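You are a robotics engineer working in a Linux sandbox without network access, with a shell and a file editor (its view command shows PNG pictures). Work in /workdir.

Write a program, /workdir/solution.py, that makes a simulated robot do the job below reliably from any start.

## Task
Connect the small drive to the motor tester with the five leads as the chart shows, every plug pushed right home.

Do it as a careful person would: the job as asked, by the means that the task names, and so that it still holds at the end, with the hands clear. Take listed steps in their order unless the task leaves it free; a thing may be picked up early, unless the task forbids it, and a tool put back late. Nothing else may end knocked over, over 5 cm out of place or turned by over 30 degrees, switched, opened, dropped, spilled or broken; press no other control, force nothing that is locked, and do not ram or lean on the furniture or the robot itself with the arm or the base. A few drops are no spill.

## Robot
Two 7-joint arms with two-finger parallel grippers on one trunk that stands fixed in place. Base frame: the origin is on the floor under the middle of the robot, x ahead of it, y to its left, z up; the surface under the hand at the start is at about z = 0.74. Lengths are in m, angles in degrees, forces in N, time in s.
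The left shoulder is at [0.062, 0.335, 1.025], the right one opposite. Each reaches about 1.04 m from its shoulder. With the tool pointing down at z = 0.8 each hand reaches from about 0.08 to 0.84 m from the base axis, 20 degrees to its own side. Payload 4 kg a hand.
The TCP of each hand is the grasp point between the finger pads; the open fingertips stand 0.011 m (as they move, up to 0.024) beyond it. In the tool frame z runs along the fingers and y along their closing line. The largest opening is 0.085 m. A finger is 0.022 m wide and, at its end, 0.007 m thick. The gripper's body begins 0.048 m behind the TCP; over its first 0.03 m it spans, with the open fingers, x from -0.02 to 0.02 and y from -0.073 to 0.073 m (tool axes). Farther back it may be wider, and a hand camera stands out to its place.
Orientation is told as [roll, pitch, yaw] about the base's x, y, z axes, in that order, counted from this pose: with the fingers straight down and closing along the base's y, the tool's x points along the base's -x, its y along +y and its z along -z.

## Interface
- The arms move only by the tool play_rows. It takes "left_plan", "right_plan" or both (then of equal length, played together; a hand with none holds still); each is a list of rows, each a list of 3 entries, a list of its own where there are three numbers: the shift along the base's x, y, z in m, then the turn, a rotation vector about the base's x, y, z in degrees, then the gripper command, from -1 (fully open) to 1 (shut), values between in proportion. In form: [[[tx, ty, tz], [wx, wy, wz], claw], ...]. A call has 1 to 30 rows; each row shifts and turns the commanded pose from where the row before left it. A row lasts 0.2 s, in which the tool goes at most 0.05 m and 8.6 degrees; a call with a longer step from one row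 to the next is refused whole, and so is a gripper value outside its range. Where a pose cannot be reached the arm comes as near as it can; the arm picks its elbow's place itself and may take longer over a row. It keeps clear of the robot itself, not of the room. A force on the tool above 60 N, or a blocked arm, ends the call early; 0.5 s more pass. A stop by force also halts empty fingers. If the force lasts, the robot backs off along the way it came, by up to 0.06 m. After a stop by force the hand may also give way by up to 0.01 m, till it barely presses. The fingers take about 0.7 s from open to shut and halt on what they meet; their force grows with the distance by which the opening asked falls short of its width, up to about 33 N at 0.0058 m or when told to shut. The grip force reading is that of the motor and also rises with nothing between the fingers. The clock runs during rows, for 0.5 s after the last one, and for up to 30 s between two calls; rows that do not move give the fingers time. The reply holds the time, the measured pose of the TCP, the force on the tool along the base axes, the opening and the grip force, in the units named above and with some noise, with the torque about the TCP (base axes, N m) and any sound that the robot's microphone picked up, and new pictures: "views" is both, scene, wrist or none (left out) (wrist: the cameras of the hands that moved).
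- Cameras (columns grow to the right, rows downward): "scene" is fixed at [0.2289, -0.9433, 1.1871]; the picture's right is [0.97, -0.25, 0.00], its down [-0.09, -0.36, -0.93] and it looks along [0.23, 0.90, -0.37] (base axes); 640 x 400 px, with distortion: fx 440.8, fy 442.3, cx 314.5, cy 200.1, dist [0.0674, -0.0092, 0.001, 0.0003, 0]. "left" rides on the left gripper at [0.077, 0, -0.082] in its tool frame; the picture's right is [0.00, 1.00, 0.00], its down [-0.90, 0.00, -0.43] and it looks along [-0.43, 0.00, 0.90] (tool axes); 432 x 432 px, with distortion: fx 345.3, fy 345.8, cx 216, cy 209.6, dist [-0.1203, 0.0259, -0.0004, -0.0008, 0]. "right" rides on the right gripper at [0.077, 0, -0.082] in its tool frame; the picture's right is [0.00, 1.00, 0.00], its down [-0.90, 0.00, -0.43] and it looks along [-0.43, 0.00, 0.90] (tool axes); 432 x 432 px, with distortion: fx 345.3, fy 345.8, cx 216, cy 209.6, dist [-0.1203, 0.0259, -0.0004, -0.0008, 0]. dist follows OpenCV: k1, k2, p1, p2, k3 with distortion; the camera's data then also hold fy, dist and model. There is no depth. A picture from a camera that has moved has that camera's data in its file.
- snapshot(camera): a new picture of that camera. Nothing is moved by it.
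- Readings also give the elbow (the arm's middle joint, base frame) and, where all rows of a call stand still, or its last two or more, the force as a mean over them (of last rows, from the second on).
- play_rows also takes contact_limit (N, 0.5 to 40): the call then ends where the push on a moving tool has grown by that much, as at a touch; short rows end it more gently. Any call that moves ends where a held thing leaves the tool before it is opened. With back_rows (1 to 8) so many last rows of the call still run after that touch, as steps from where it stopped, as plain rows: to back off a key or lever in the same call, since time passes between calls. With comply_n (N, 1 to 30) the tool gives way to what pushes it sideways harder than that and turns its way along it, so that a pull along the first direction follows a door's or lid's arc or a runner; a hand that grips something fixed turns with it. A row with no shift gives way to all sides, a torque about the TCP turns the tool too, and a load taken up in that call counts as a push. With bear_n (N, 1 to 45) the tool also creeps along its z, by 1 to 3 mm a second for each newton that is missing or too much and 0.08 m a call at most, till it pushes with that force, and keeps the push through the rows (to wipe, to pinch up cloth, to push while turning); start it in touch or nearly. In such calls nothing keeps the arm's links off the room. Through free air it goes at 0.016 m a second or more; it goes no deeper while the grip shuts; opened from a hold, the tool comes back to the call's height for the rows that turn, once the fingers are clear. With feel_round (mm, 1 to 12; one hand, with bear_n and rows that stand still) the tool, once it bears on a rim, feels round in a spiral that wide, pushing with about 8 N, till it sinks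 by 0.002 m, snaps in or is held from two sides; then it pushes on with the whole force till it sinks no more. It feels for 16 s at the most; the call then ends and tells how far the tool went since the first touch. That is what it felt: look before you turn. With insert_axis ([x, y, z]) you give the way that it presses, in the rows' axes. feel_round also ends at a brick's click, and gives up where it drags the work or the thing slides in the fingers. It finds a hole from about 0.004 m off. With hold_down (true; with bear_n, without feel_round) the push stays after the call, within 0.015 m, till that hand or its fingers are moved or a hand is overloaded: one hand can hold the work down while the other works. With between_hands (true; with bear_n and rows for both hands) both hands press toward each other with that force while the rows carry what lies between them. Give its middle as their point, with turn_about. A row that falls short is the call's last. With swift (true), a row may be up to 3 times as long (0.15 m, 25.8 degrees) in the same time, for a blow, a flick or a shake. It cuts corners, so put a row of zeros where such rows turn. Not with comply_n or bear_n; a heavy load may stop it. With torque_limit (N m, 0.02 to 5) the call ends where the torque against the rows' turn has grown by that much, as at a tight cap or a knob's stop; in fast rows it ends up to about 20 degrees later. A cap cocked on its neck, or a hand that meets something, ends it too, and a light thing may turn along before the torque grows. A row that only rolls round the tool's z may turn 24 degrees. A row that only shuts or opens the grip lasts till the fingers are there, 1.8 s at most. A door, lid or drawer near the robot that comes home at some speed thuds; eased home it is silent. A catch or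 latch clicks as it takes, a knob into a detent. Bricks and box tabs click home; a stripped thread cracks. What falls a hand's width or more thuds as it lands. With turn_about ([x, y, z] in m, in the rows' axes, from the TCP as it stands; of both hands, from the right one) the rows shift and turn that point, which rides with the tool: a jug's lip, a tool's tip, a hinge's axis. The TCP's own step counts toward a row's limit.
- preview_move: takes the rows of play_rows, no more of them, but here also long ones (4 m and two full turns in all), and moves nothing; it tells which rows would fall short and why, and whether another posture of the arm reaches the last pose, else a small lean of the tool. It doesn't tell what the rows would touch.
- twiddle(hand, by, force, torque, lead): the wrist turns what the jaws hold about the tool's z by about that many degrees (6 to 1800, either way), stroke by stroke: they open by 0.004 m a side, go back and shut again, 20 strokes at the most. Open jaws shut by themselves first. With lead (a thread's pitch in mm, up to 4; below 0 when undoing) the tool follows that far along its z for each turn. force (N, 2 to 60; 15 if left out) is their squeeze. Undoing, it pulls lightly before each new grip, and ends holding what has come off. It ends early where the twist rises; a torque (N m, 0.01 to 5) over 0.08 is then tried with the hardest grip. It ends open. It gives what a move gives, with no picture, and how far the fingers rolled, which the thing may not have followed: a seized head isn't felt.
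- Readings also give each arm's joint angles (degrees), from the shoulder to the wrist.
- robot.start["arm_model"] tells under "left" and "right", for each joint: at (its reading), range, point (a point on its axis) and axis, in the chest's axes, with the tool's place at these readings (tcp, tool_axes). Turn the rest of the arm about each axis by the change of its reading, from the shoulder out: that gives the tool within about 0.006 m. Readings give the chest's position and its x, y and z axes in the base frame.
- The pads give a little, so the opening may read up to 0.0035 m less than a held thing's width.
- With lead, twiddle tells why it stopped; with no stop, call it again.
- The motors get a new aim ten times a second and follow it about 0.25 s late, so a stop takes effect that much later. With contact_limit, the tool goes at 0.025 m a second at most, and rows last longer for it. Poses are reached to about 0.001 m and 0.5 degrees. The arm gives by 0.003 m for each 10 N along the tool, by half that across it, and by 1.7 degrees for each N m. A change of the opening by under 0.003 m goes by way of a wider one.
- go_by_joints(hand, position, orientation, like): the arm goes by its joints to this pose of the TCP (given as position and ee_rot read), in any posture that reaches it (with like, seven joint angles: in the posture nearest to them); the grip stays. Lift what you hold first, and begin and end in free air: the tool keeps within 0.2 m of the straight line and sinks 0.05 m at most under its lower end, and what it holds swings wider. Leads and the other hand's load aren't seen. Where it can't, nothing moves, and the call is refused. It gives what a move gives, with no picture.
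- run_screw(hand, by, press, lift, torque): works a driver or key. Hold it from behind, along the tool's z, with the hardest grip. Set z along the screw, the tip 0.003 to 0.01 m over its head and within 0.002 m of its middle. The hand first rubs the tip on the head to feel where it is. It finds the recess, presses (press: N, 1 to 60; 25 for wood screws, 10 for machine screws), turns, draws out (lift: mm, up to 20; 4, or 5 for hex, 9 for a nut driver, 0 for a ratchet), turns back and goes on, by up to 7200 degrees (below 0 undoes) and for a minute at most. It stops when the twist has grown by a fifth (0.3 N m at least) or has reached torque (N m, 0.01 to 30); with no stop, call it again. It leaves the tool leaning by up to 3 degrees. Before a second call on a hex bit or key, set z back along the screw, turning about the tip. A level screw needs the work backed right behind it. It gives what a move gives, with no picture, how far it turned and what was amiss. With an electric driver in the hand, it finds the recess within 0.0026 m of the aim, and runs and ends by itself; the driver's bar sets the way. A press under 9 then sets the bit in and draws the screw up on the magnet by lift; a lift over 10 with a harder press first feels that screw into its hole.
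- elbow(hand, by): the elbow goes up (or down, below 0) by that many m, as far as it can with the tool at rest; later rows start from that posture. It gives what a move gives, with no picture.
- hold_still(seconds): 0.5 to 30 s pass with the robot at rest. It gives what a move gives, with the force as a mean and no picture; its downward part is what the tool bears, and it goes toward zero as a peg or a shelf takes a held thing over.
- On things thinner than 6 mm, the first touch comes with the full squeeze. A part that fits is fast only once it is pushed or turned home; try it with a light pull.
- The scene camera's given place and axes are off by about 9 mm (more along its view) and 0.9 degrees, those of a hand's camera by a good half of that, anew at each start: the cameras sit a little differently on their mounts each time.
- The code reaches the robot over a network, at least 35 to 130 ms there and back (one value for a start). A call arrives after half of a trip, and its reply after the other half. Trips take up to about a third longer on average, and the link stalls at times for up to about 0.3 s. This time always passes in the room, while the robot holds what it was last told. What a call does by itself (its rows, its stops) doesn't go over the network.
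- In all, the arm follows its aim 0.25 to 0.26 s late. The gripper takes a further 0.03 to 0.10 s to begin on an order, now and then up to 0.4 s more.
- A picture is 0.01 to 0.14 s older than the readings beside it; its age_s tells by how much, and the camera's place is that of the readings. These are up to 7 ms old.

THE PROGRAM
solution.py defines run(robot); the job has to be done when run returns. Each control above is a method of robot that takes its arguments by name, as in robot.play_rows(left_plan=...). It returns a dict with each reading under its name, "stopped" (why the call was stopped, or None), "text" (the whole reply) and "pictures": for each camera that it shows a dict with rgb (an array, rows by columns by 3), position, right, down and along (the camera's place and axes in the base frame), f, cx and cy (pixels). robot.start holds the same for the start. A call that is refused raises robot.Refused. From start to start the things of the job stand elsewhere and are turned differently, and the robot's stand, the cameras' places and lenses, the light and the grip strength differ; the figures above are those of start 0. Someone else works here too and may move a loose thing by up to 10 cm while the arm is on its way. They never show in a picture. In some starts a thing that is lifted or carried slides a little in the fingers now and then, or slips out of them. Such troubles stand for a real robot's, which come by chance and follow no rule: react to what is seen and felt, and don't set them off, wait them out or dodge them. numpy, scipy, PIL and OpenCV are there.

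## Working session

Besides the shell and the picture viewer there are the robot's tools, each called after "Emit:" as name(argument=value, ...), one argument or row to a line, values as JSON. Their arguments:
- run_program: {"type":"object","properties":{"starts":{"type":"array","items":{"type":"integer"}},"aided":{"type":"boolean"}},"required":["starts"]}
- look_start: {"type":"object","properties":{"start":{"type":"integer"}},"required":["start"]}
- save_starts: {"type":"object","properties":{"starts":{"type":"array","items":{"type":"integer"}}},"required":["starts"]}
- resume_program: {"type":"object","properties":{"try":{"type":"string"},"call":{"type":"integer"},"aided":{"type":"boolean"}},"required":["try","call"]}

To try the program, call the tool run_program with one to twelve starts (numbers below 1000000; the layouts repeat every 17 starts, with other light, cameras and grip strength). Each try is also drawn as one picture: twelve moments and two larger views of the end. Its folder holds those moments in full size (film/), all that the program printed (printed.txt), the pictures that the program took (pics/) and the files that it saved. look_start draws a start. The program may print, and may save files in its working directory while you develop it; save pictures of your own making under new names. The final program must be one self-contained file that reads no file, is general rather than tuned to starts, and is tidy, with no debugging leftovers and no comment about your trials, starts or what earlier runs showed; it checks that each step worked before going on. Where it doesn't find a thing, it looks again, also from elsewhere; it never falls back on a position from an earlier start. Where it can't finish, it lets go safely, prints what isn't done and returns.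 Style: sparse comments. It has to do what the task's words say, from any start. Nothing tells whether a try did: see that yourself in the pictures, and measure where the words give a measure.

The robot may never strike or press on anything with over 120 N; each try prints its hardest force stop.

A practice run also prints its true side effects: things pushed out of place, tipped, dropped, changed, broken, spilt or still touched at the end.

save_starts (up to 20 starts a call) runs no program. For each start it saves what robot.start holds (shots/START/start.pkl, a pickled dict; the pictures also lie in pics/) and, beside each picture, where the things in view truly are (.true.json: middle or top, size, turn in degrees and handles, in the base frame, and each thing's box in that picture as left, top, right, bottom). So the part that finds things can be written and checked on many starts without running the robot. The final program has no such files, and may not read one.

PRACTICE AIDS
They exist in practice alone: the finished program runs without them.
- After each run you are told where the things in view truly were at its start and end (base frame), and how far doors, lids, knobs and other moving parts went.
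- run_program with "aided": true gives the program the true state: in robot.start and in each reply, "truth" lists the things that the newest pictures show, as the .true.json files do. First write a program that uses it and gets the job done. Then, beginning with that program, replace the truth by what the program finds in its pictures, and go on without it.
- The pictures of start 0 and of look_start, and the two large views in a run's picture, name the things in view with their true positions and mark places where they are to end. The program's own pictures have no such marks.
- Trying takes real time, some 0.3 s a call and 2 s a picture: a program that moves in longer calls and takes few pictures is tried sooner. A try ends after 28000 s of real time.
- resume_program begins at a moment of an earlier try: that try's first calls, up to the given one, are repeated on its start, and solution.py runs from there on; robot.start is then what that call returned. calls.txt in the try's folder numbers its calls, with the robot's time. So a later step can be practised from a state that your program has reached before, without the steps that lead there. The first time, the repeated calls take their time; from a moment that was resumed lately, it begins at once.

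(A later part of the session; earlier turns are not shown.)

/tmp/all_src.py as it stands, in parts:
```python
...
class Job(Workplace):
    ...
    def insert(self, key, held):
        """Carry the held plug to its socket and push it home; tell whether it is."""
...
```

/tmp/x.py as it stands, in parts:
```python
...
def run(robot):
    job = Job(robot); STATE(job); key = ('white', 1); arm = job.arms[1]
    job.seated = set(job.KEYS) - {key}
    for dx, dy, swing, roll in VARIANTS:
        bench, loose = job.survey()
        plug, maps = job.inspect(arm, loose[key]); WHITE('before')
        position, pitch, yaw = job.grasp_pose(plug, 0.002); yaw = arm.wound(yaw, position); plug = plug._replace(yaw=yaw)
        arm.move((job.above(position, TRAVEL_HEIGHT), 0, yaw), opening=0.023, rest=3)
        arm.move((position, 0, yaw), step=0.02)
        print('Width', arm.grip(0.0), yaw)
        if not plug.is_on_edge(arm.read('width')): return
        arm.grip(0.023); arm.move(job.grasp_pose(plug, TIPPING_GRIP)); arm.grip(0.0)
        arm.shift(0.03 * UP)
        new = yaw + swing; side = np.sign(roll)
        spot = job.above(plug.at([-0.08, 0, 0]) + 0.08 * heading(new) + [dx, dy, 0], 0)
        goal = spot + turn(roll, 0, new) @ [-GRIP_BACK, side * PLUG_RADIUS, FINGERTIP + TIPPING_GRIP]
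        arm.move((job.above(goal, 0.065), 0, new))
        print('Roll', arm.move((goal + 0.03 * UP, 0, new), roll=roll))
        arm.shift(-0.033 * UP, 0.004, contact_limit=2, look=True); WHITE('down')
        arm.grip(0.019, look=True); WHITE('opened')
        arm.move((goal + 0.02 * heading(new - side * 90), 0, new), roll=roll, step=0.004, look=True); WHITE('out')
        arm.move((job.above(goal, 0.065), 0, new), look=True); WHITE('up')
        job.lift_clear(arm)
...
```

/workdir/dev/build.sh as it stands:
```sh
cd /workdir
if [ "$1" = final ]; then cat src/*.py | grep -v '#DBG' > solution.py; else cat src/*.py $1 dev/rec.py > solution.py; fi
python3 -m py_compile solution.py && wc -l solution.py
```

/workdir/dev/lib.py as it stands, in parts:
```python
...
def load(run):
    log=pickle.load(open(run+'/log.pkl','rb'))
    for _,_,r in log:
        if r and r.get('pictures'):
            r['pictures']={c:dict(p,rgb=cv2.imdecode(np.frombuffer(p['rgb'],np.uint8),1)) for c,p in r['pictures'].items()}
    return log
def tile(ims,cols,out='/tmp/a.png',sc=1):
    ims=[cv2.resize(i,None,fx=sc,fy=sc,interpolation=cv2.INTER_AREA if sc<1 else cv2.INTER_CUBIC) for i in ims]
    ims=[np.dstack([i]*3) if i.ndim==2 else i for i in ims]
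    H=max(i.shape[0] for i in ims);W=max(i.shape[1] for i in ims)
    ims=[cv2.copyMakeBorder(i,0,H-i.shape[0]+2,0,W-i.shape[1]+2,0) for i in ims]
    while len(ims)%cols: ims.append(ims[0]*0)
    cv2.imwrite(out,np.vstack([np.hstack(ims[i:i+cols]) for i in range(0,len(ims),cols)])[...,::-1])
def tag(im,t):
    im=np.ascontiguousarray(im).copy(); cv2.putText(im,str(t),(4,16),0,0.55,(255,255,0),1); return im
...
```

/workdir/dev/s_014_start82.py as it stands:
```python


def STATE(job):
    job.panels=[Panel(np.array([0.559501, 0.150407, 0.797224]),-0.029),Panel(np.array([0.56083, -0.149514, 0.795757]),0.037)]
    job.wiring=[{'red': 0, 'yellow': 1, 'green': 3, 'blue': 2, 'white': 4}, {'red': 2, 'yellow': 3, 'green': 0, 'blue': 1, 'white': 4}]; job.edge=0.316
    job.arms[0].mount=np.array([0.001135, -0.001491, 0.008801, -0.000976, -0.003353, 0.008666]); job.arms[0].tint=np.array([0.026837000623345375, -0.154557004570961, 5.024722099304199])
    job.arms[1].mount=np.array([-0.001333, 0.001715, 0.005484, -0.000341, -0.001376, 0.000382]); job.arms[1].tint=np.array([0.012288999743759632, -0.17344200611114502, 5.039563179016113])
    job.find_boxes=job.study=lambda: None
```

Emit:
resume_program(
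  try="042_start82",
  call=408,
  aided=true,
)

```text
start 82: the program ran to its end; ended at 991 s after 47 calls; force stops 0; side effects: none; picture: runs/045_start82/film.png
truly, at the start (base frame, m): blue lead middle [0.284, 0.023, 0.743]; blue plug middle [0.27, 0.304, 0.747], turned 3.0 degrees; blue plug middle [0.298, -0.259, 0.747], turned -177.0 degrees; white lead middle [0.424, -0.055, 0.744]; white plug middle [0.469, 0.22, 0.748], turned -15.0 degrees; white plug middle [0.387, -0.332, 0.747], turned 172.0 degrees; red lead middle [0.39, 0.108, 0.743]; red plug middle [0.392, 0.39, 0.747], turned 0.0 degrees; red plug middle [0.388, -0.174, 0.747], turned 180.0 degrees; green lead middle [0.545, -0.117, 0.743]; green plug middle [0.547, 0.165, 0.747], turned -1.0 degrees; green plug middle [0.542, -0.399, 0.747], turned 179.0 degrees; yellow lead middle [0.458, 0.02, 0.743]; yellow plug middle [0.451, 0.301, 0.747], turned -6.0 degrees; yellow plug middle [0.466, -0.261, 0.747], turned -179.0 degrees
truly, at the end (base frame, m): blue lead middle [0.401, 0.017, 0.762]; blue plug middle [0.53, 0.163, 0.751], turned -75.0 degrees; blue plug middle [0.546, -0.105, 0.796], turned -90.0 degrees; white lead middle [0.409, -0.043, 0.757]; white plug middle [0.543, 0.061, 0.796], turned -92.0 degrees; white plug middle [0.338, -0.294, 0.748], turned -168.0 degrees; red lead middle [0.44, 0.037, 0.765]; red plug middle [0.546, 0.24, 0.796], turned -89.0 degrees; red plug middle [0.546, -0.15, 0.796], turned -91.0 degrees; green lead middle [0.424, 0.029, 0.766]; green plug middle [0.546, 0.105, 0.796], turned 91.0 degrees; green plug middle [0.546, -0.06, 0.796], turned -90.0 degrees; yellow lead middle [0.44, 0.001, 0.766]; yellow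 plug middle [0.546, 0.195, 0.796], turned -90.0 degrees; yellow plug middle [0.546, -0.195, 0.796], turned -90.0 degrees
BEFORE [([0.414, -0.294, 0.748], -145.0, [0.74, 0.757], 90)]
Width 0.0147 -80.82154328927533
Roll True
DOWN [([0.349, -0.297, 0.751], -171.0, [0.74, 0.762], 90)]
OPENED [([0.342, -0.295, 0.748], -167.0, [0.74, 0.757], 90)]
OUT [([0.342, -0.295, 0.748], -167.0, [0.74, 0.757], 90)]
UP [([0.342, -0.295, 0.748], -167.0, [0.74, 0.757], 90)]
BEFORE [([0.342, -0.295, 0.748], -167.0, [0.74, 0.757], 90)]
Width 0.0153 -282.83630368194906
Roll True
DOWN [([0.349, -0.295, 0.751], 167.0, [0.74, 0.762], 90)]
OPENED [([0.346, -0.296, 0.751], 167.0, [0.74, 0.763], 90)]
OUT [([0.338, -0.294, 0.748], -168.0, [0.74, 0.757], 90)]
UP [([0.338, -0.294, 0.748], -168.0, [0.74, 0.757], 90)]
```

```bash
cd /workdir; python3 dev/lib.py runs/045_start82 0 100 5 0.8
```

```text
(no output)
```

View /tmp/a.png

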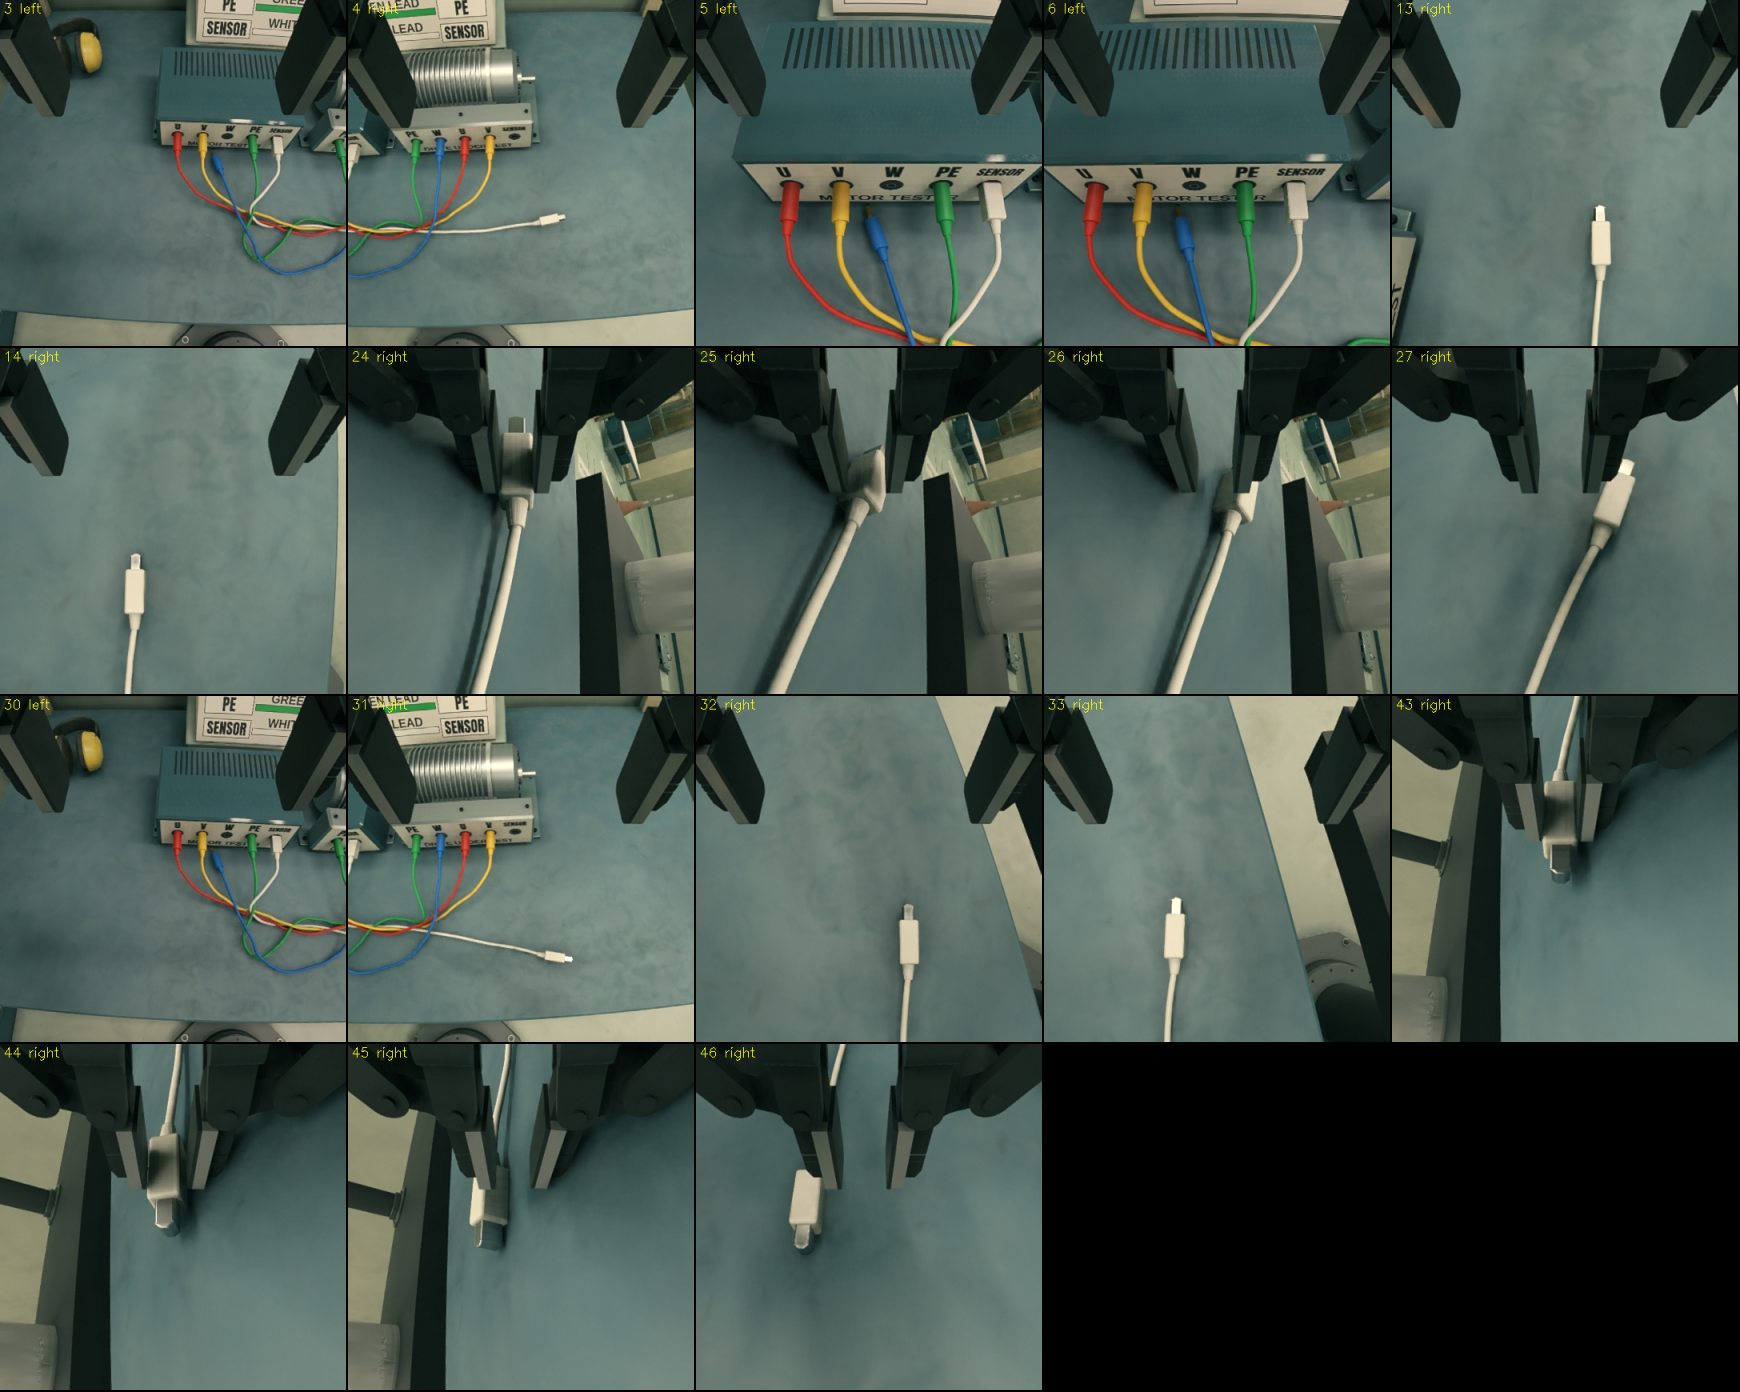

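```bash
cd /workdir && sed -i "s/job.seated = set(job.KEYS) - {key}/job.seated = set(job.KEYS) - {key}; job.review_sockets = lambda v: 0/; s/        arm.move((job.above(goal, 0.065), 0, new))$/        print('Pull', arm.move((job.above(goal, 0.065), 0, new), contact_limit=4), arm.position, arm.read('contact_force'))/" dev/x_tip2.py; (cat dev/s_014_start82.py dev/x_tip2.py; echo "VARIANTS=[(-0.045,-0.115,-15,-57)]") > /tmp/x.py; sh dev/build.sh /tmp/x.py
```

```text
1540 solution.py
```

Emit:
resume_program(
  try="042_start82",
  call=408,
  aided=true,
)

```text
start 82: the program ran to its end; ended at 920 s after 20 calls; force stops 0; side effects: none; picture: runs/046_start82/film.png
truly, at the start (base frame, m): blue lead middle [0.284, 0.023, 0.743]; blue plug middle [0.27, 0.304, 0.747], turned 3.0 degrees; blue plug middle [0.298, -0.259, 0.747], turned -177.0 degrees; white lead middle [0.424, -0.055, 0.744]; white plug middle [0.469, 0.22, 0.748], turned -15.0 degrees; white plug middle [0.387, -0.332, 0.747], turned 172.0 degrees; red lead middle [0.39, 0.108, 0.743]; red plug middle [0.392, 0.39, 0.747], turned 0.0 degrees; red plug middle [0.388, -0.174, 0.747], turned 180.0 degrees; green lead middle [0.545, -0.117, 0.743]; green plug middle [0.547, 0.165, 0.747], turned -1.0 degrees; green plug middle [0.542, -0.399, 0.747], turned 179.0 degrees; yellow lead middle [0.458, 0.02, 0.743]; yellow plug middle [0.451, 0.301, 0.747], turned -6.0 degrees; yellow plug middle [0.466, -0.261, 0.747], turned -179.0 degrees
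truly, at the end (base frame, m): blue lead middle [0.406, 0.01, 0.759]; blue plug middle [0.534, 0.176, 0.751], turned -55.0 degrees; blue plug middle [0.546, -0.105, 0.796], turned -90.0 degrees; white lead middle [0.413, -0.119, 0.753]; white plug middle [0.543, 0.06, 0.796], turned -89.0 degrees; white plug middle [0.343, -0.383, 0.748], turned -165.0 degrees; red lead middle [0.448, 0.037, 0.764]; red plug middle [0.546, 0.24, 0.796], turned -89.0 degrees; red plug middle [0.546, -0.15, 0.796], turned -90.0 degrees; green lead middle [0.436, -0.003, 0.774]; green plug middle [0.546, 0.105, 0.796], turned 92.0 degrees; green plug middle [0.546, -0.06, 0.796], turned -90.0 degrees; yellow lead middle [0.449, 0.0, 0.765]; yellow plug middle [0.546, 0.195, 0.796], turned -90.0 degrees; yellow plug middle [0.546, -0.195, 0.796], turned -90.0 degrees
BEFORE [([0.414, -0.294, 0.748], -145.0, [0.74, 0.757], 90)]
Width 0.0152 -80.60991972184186
Pull True [ 0.3761 -0.4098  0.8067] [ 1.7  2.  -0.3]
Roll True
DOWN [([0.351, -0.408, 0.751], 177.0, [0.74, 0.763], 91)]
OPENED [([0.352, -0.385, 0.751], 172.0, [0.74, 0.763], 90)]
OUT [([0.343, -0.383, 0.748], -165.0, [0.74, 0.757], 90)]
UP [([0.343, -0.383, 0.748], -165.0, [0.74, 0.757], 90)]
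```

View /workdir/runs/046_start82/film.png

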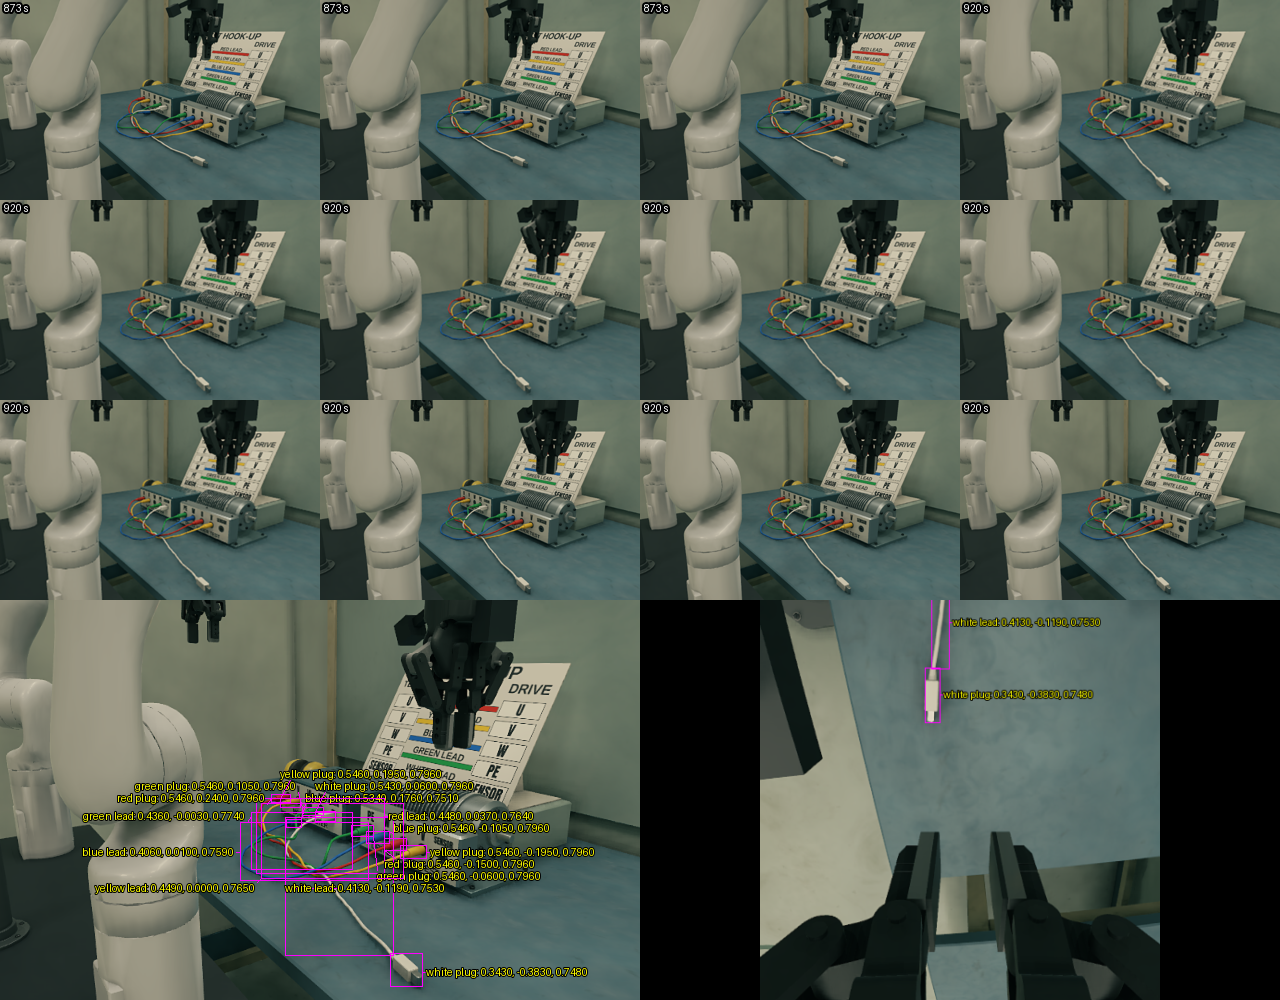

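```bash
cd /workdir && (cat dev/s_014_start82.py dev/x_tip2.py; echo "VARIANTS=[(-0.02,-0.115,-10,57)]") > /tmp/x.py; sh dev/build.sh /tmp/x.py
```

```text
1540 solution.py
```

Emit:
resume_program(
  try="042_start82",
  call=408,
  aided=true,
)

```text
start 82: the program ran to its end; ended at 922 s after 20 calls; force stops 0; side effects: none; picture: runs/047_start82/film.png
truly, at the start (base frame, m): blue lead middle [0.284, 0.023, 0.743]; blue plug middle [0.27, 0.304, 0.747], turned 3.0 degrees; blue plug middle [0.298, -0.259, 0.747], turned -177.0 degrees; white lead middle [0.424, -0.055, 0.744]; white plug middle [0.469, 0.22, 0.748], turned -15.0 degrees; white plug middle [0.387, -0.332, 0.747], turned 172.0 degrees; red lead middle [0.39, 0.108, 0.743]; red plug middle [0.392, 0.39, 0.747], turned 0.0 degrees; red plug middle [0.388, -0.174, 0.747], turned 180.0 degrees; green lead middle [0.545, -0.117, 0.743]; green plug middle [0.547, 0.165, 0.747], turned -1.0 degrees; green plug middle [0.542, -0.399, 0.747], turned 179.0 degrees; yellow lead middle [0.458, 0.02, 0.743]; yellow plug middle [0.451, 0.301, 0.747], turned -6.0 degrees; yellow plug middle [0.466, -0.261, 0.747], turned -179.0 degrees
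truly, at the end (base frame, m): blue lead middle [0.403, 0.009, 0.759]; blue plug middle [0.533, 0.163, 0.751], turned -65.0 degrees; blue plug middle [0.546, -0.105, 0.796], turned -90.0 degrees; white lead middle [0.418, -0.121, 0.753]; white plug middle [0.543, 0.06, 0.796], turned -89.0 degrees; white plug middle [0.364, -0.389, 0.748], turned -163.0 degrees; red lead middle [0.448, 0.037, 0.764]; red plug middle [0.546, 0.24, 0.796], turned -89.0 degrees; red plug middle [0.546, -0.15, 0.796], turned -90.0 degrees; green lead middle [0.437, -0.003, 0.775]; green plug middle [0.546, 0.105, 0.796], turned 92.0 degrees; green plug middle [0.546, -0.06, 0.796], turned -90.0 degrees; yellow lead middle [0.449, 0.001, 0.765]; yellow plug middle [0.546, 0.195, 0.796], turned -90.0 degrees; yellow plug middle [0.546, -0.195, 0.796], turned -90.0 degrees
BEFORE [([0.414, -0.294, 0.748], -145.0, [0.74, 0.757], 90)]
Width 0.0148 -80.77067522766981
Pull True [ 0.3543 -0.4063  0.806 ] [ 1.8  2.  -0.3]
Roll False
DOWN [([0.361, -0.412, 0.753], 1.0, [0.743, 0.764], 90)]
OPENED [([0.364, -0.389, 0.748], -162.0, [0.74, 0.757], 90)]
OUT [([0.364, -0.389, 0.748], -162.0, [0.74, 0.757], 90)]
UP [([0.364, -0.389, 0.748], -163.0, [0.74, 0.757], 90)]
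```

```bash
cd /workdir && python3 - <<'E'
import sys; sys.path.insert(0,'dev')
from lib import *
ims=[]
for r in ('046','047'):
    log=load(f'runs/{r}_start82')
    P=[(i,rep['pictures']['right']['rgb']) for i,(n,_,rep) in enumerate(log) if n=='play_rows' and 'right' in (rep.get('pictures') or {})]
    ims+=[tag(p[::-1,::-1][40:340,110:330],i) for i,p in P[-5:]]
tile(ims,5,sc=1.6)
E
```

```text
(no output)
```

View /tmp/a.png

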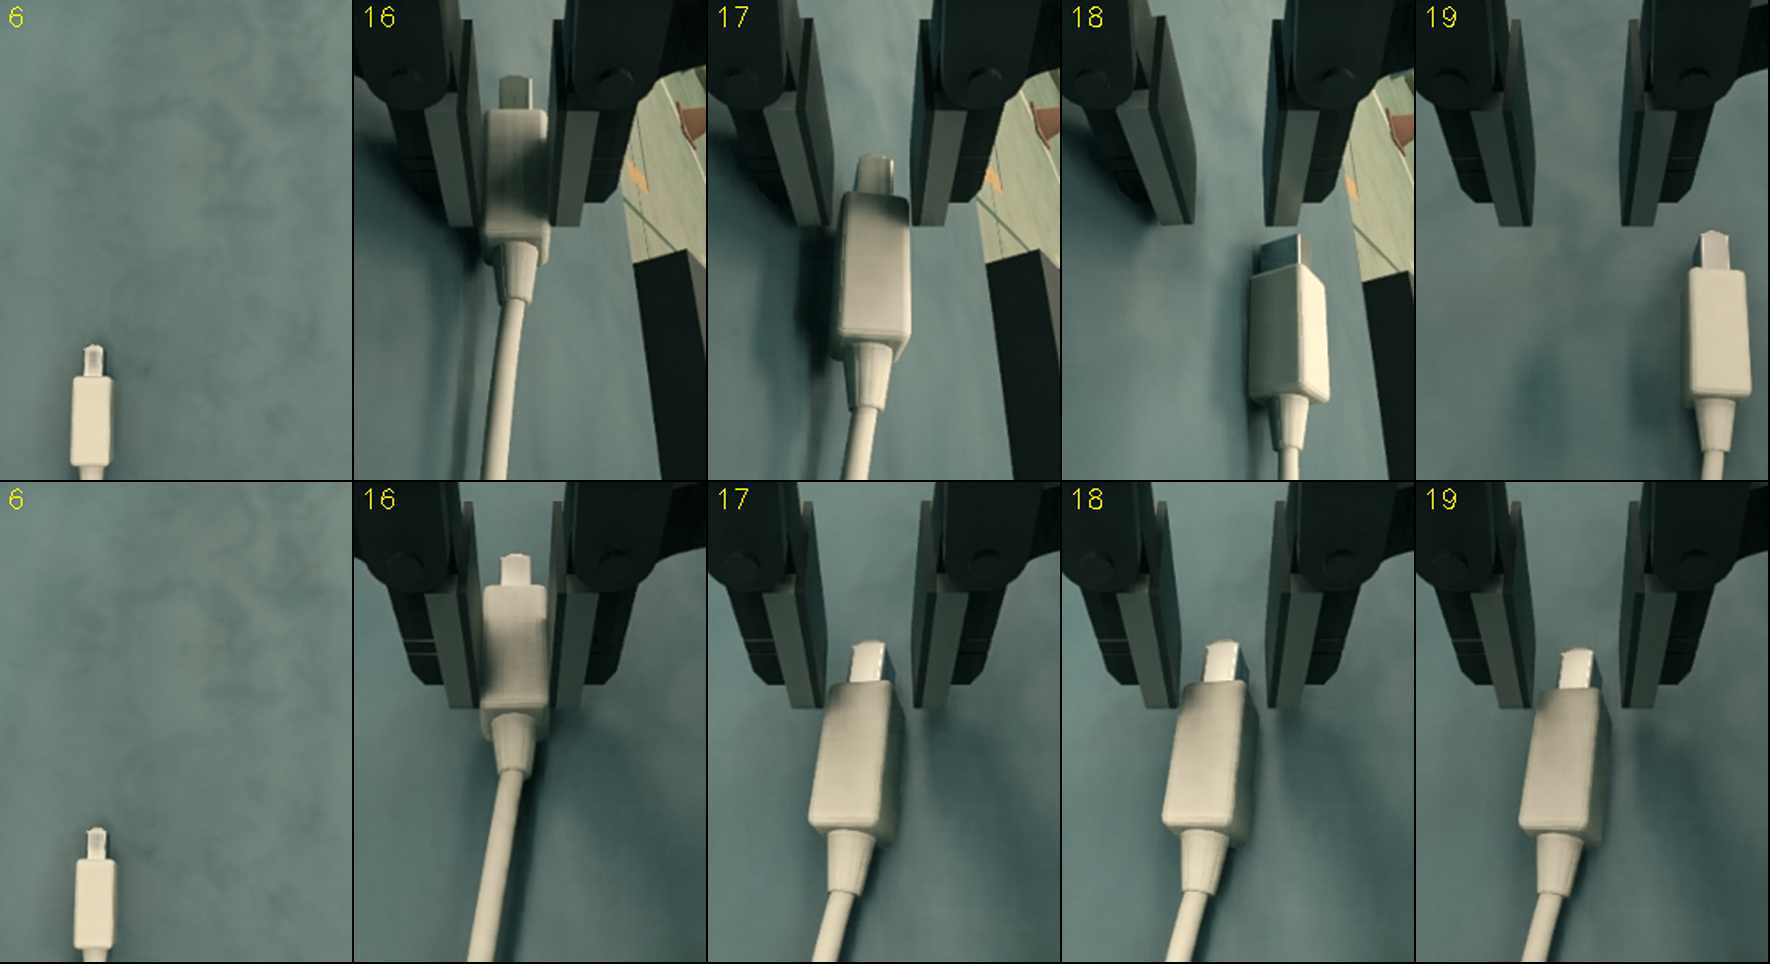

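```bash
cd /workdir && ls && ls dev && cat dev/build.sh && diff -r src src_v10; wc -l src/*.py
```

```text
__pycache__
dev
pics
runs
shots
solution.py
src
src_v1
src_v10
src_v2
src_v3
src_v4
src_v5
src_v6
src_v7
src_v8
src_v9
start0
ba0.py
base.py
build.sh
cal0_left.pkl
cal0_right.pkl
col.py
dragstat.py
e1.py
e2.py
e3.py
e4.py
e5.py
ed.py
ends.py
final_v10.py
final_v7.py
final_v9.py
inject.py
lay.py
lib.py
liftstat.py
log.sh
loose.pkl
maps.py
mk_loose.py
mk_rounds.py
mkset.py
mont.py
mont2.py
mv.sh
odd.sh
open.pkl
prep.py
probe.py
rec.py
rect0.py
rounds.pkl
s3006.py
s_014_start82.py
s_021_start123.py
s_021_start135.py
s_022_start123.py
scene0.png
scene1.png
scene2.png
seq.sh
set_009_start1.pkl
set_009_start15.pkl
set_009_start4.pkl
set_009_start6.pkl
sheet.py
show.py
state.py
sum.py
surv.pkl
surveys.py
t_all.py
t_bench.py
t_cal.py
t_cal2.py
t_cal3.py
t_cal4.py
t_chart.py
t_cl.py
t_col.py
t_cov.py
t_cov2.py
t_edge.py
t_force.py
t_hold.py
t_ord.py
t_ord2.py
t_pin.py
t_res.py
t_rounds.py
t_shape.py
t_sit.py
t_tow.py
t_y.py
t_y2.py
t_y3.py
tips.sh
tows.pkl
wrist0.png
wrist1.png
wrist2.png
x_drag.py
x_go.py
x_lean.py
x_pull.py
x_snag.py
x_tip.py
x_tip2.py
cd /workdir
if [ "$1" = final ]; then cat src/*.py | grep -v '#DBG' > solution.py; else cat src/*.py $1 dev/rec.py > solution.py; fi
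python3 -m py_compile solution.py && wc -l solution.py
diff -r src/e_place.py src_v10/e_place.py
14,17d13
< def other_end(key):
<     return key[0], 1 - key[1]
< 
< 
187c183
<         goal, partner = self.path[index] + shift, other_end(self.key)
---
>         goal, partner = self.path[index] + shift, (self.plug.colour, 1 - self.end)
212c208
<         place, zones = self.place, (plug.TOP, plug.FLANKS)
---
>         place = self.place
214d209
<                 + 3 * sum(self.bench.taken(self.connected, plug.at(zone)) for zone in zones)
diff -r src/f_job.py src_v10/f_job.py
187d186
<         followers = {other_end(key) for key in loose if self.needs_both_hands(key, loose)}
191,193c190,192
<             half_done = {key for key in waiting if other_end(key) not in waiting}
<             totals = [(sum(costs[key, other] for other in waiting) + 0.2 * len(half_done)
<                        + best(waiting - {key})[0], key) for key in half_done & followers or waiting]
---
>             half_done = sum((colour, 1 - end) not in waiting for colour, end in waiting)
>             totals = [(sum(costs[key, other] for other in waiting) + 0.2 * half_done
>                        + best(waiting - {key})[0], key) for key in waiting]
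203c202
<         plug, colour = loose[key], other[0]
---
>         plug, (colour, end) = loose[key], other
206c205
<         partner = loose.get(other_end(other), loose[other])
---
>         partner = loose.get((colour, 1 - end), loose[other])
238c237
<         partner, second = other_end(key), None
---
>         partner, second = (key[0], 1 - key[1]), None
243c242
<         if self.needs_both_hands(key, loose):
---
>         if partner in loose and self.may_roll(key, loose[partner]):
256,257c255,256
<     def needs_both_hands(self, key, loose):
<         """Whether the other hand should hold the lead's other plug while this one goes in.
---
>     def may_roll(self, key, partner):
>         """Whether the other hand should hold the lead's other plug.
261,263d259
<         partner = loose.get(other_end(key))
<         if partner is None or partner.colour != "white":
<             return False
264a261
>         apart = self.arms[key[1]].side * offset[1] > 0.15 and norm(offset) > 0.22
266c263
<         return self.arms[key[1]].side * offset[1] > 0.15 and norm(offset) > 0.22 and slack > 0.07
---
>         return partner.colour == "white" and apart and slack > 0.07
  241 src/a_base.py
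  114 src/b_panel.py
   86 src/c_chart.py
  252 src/d_plug.py
  222 src/e_place.py
  537 src/f_job.py
 1452 total
```

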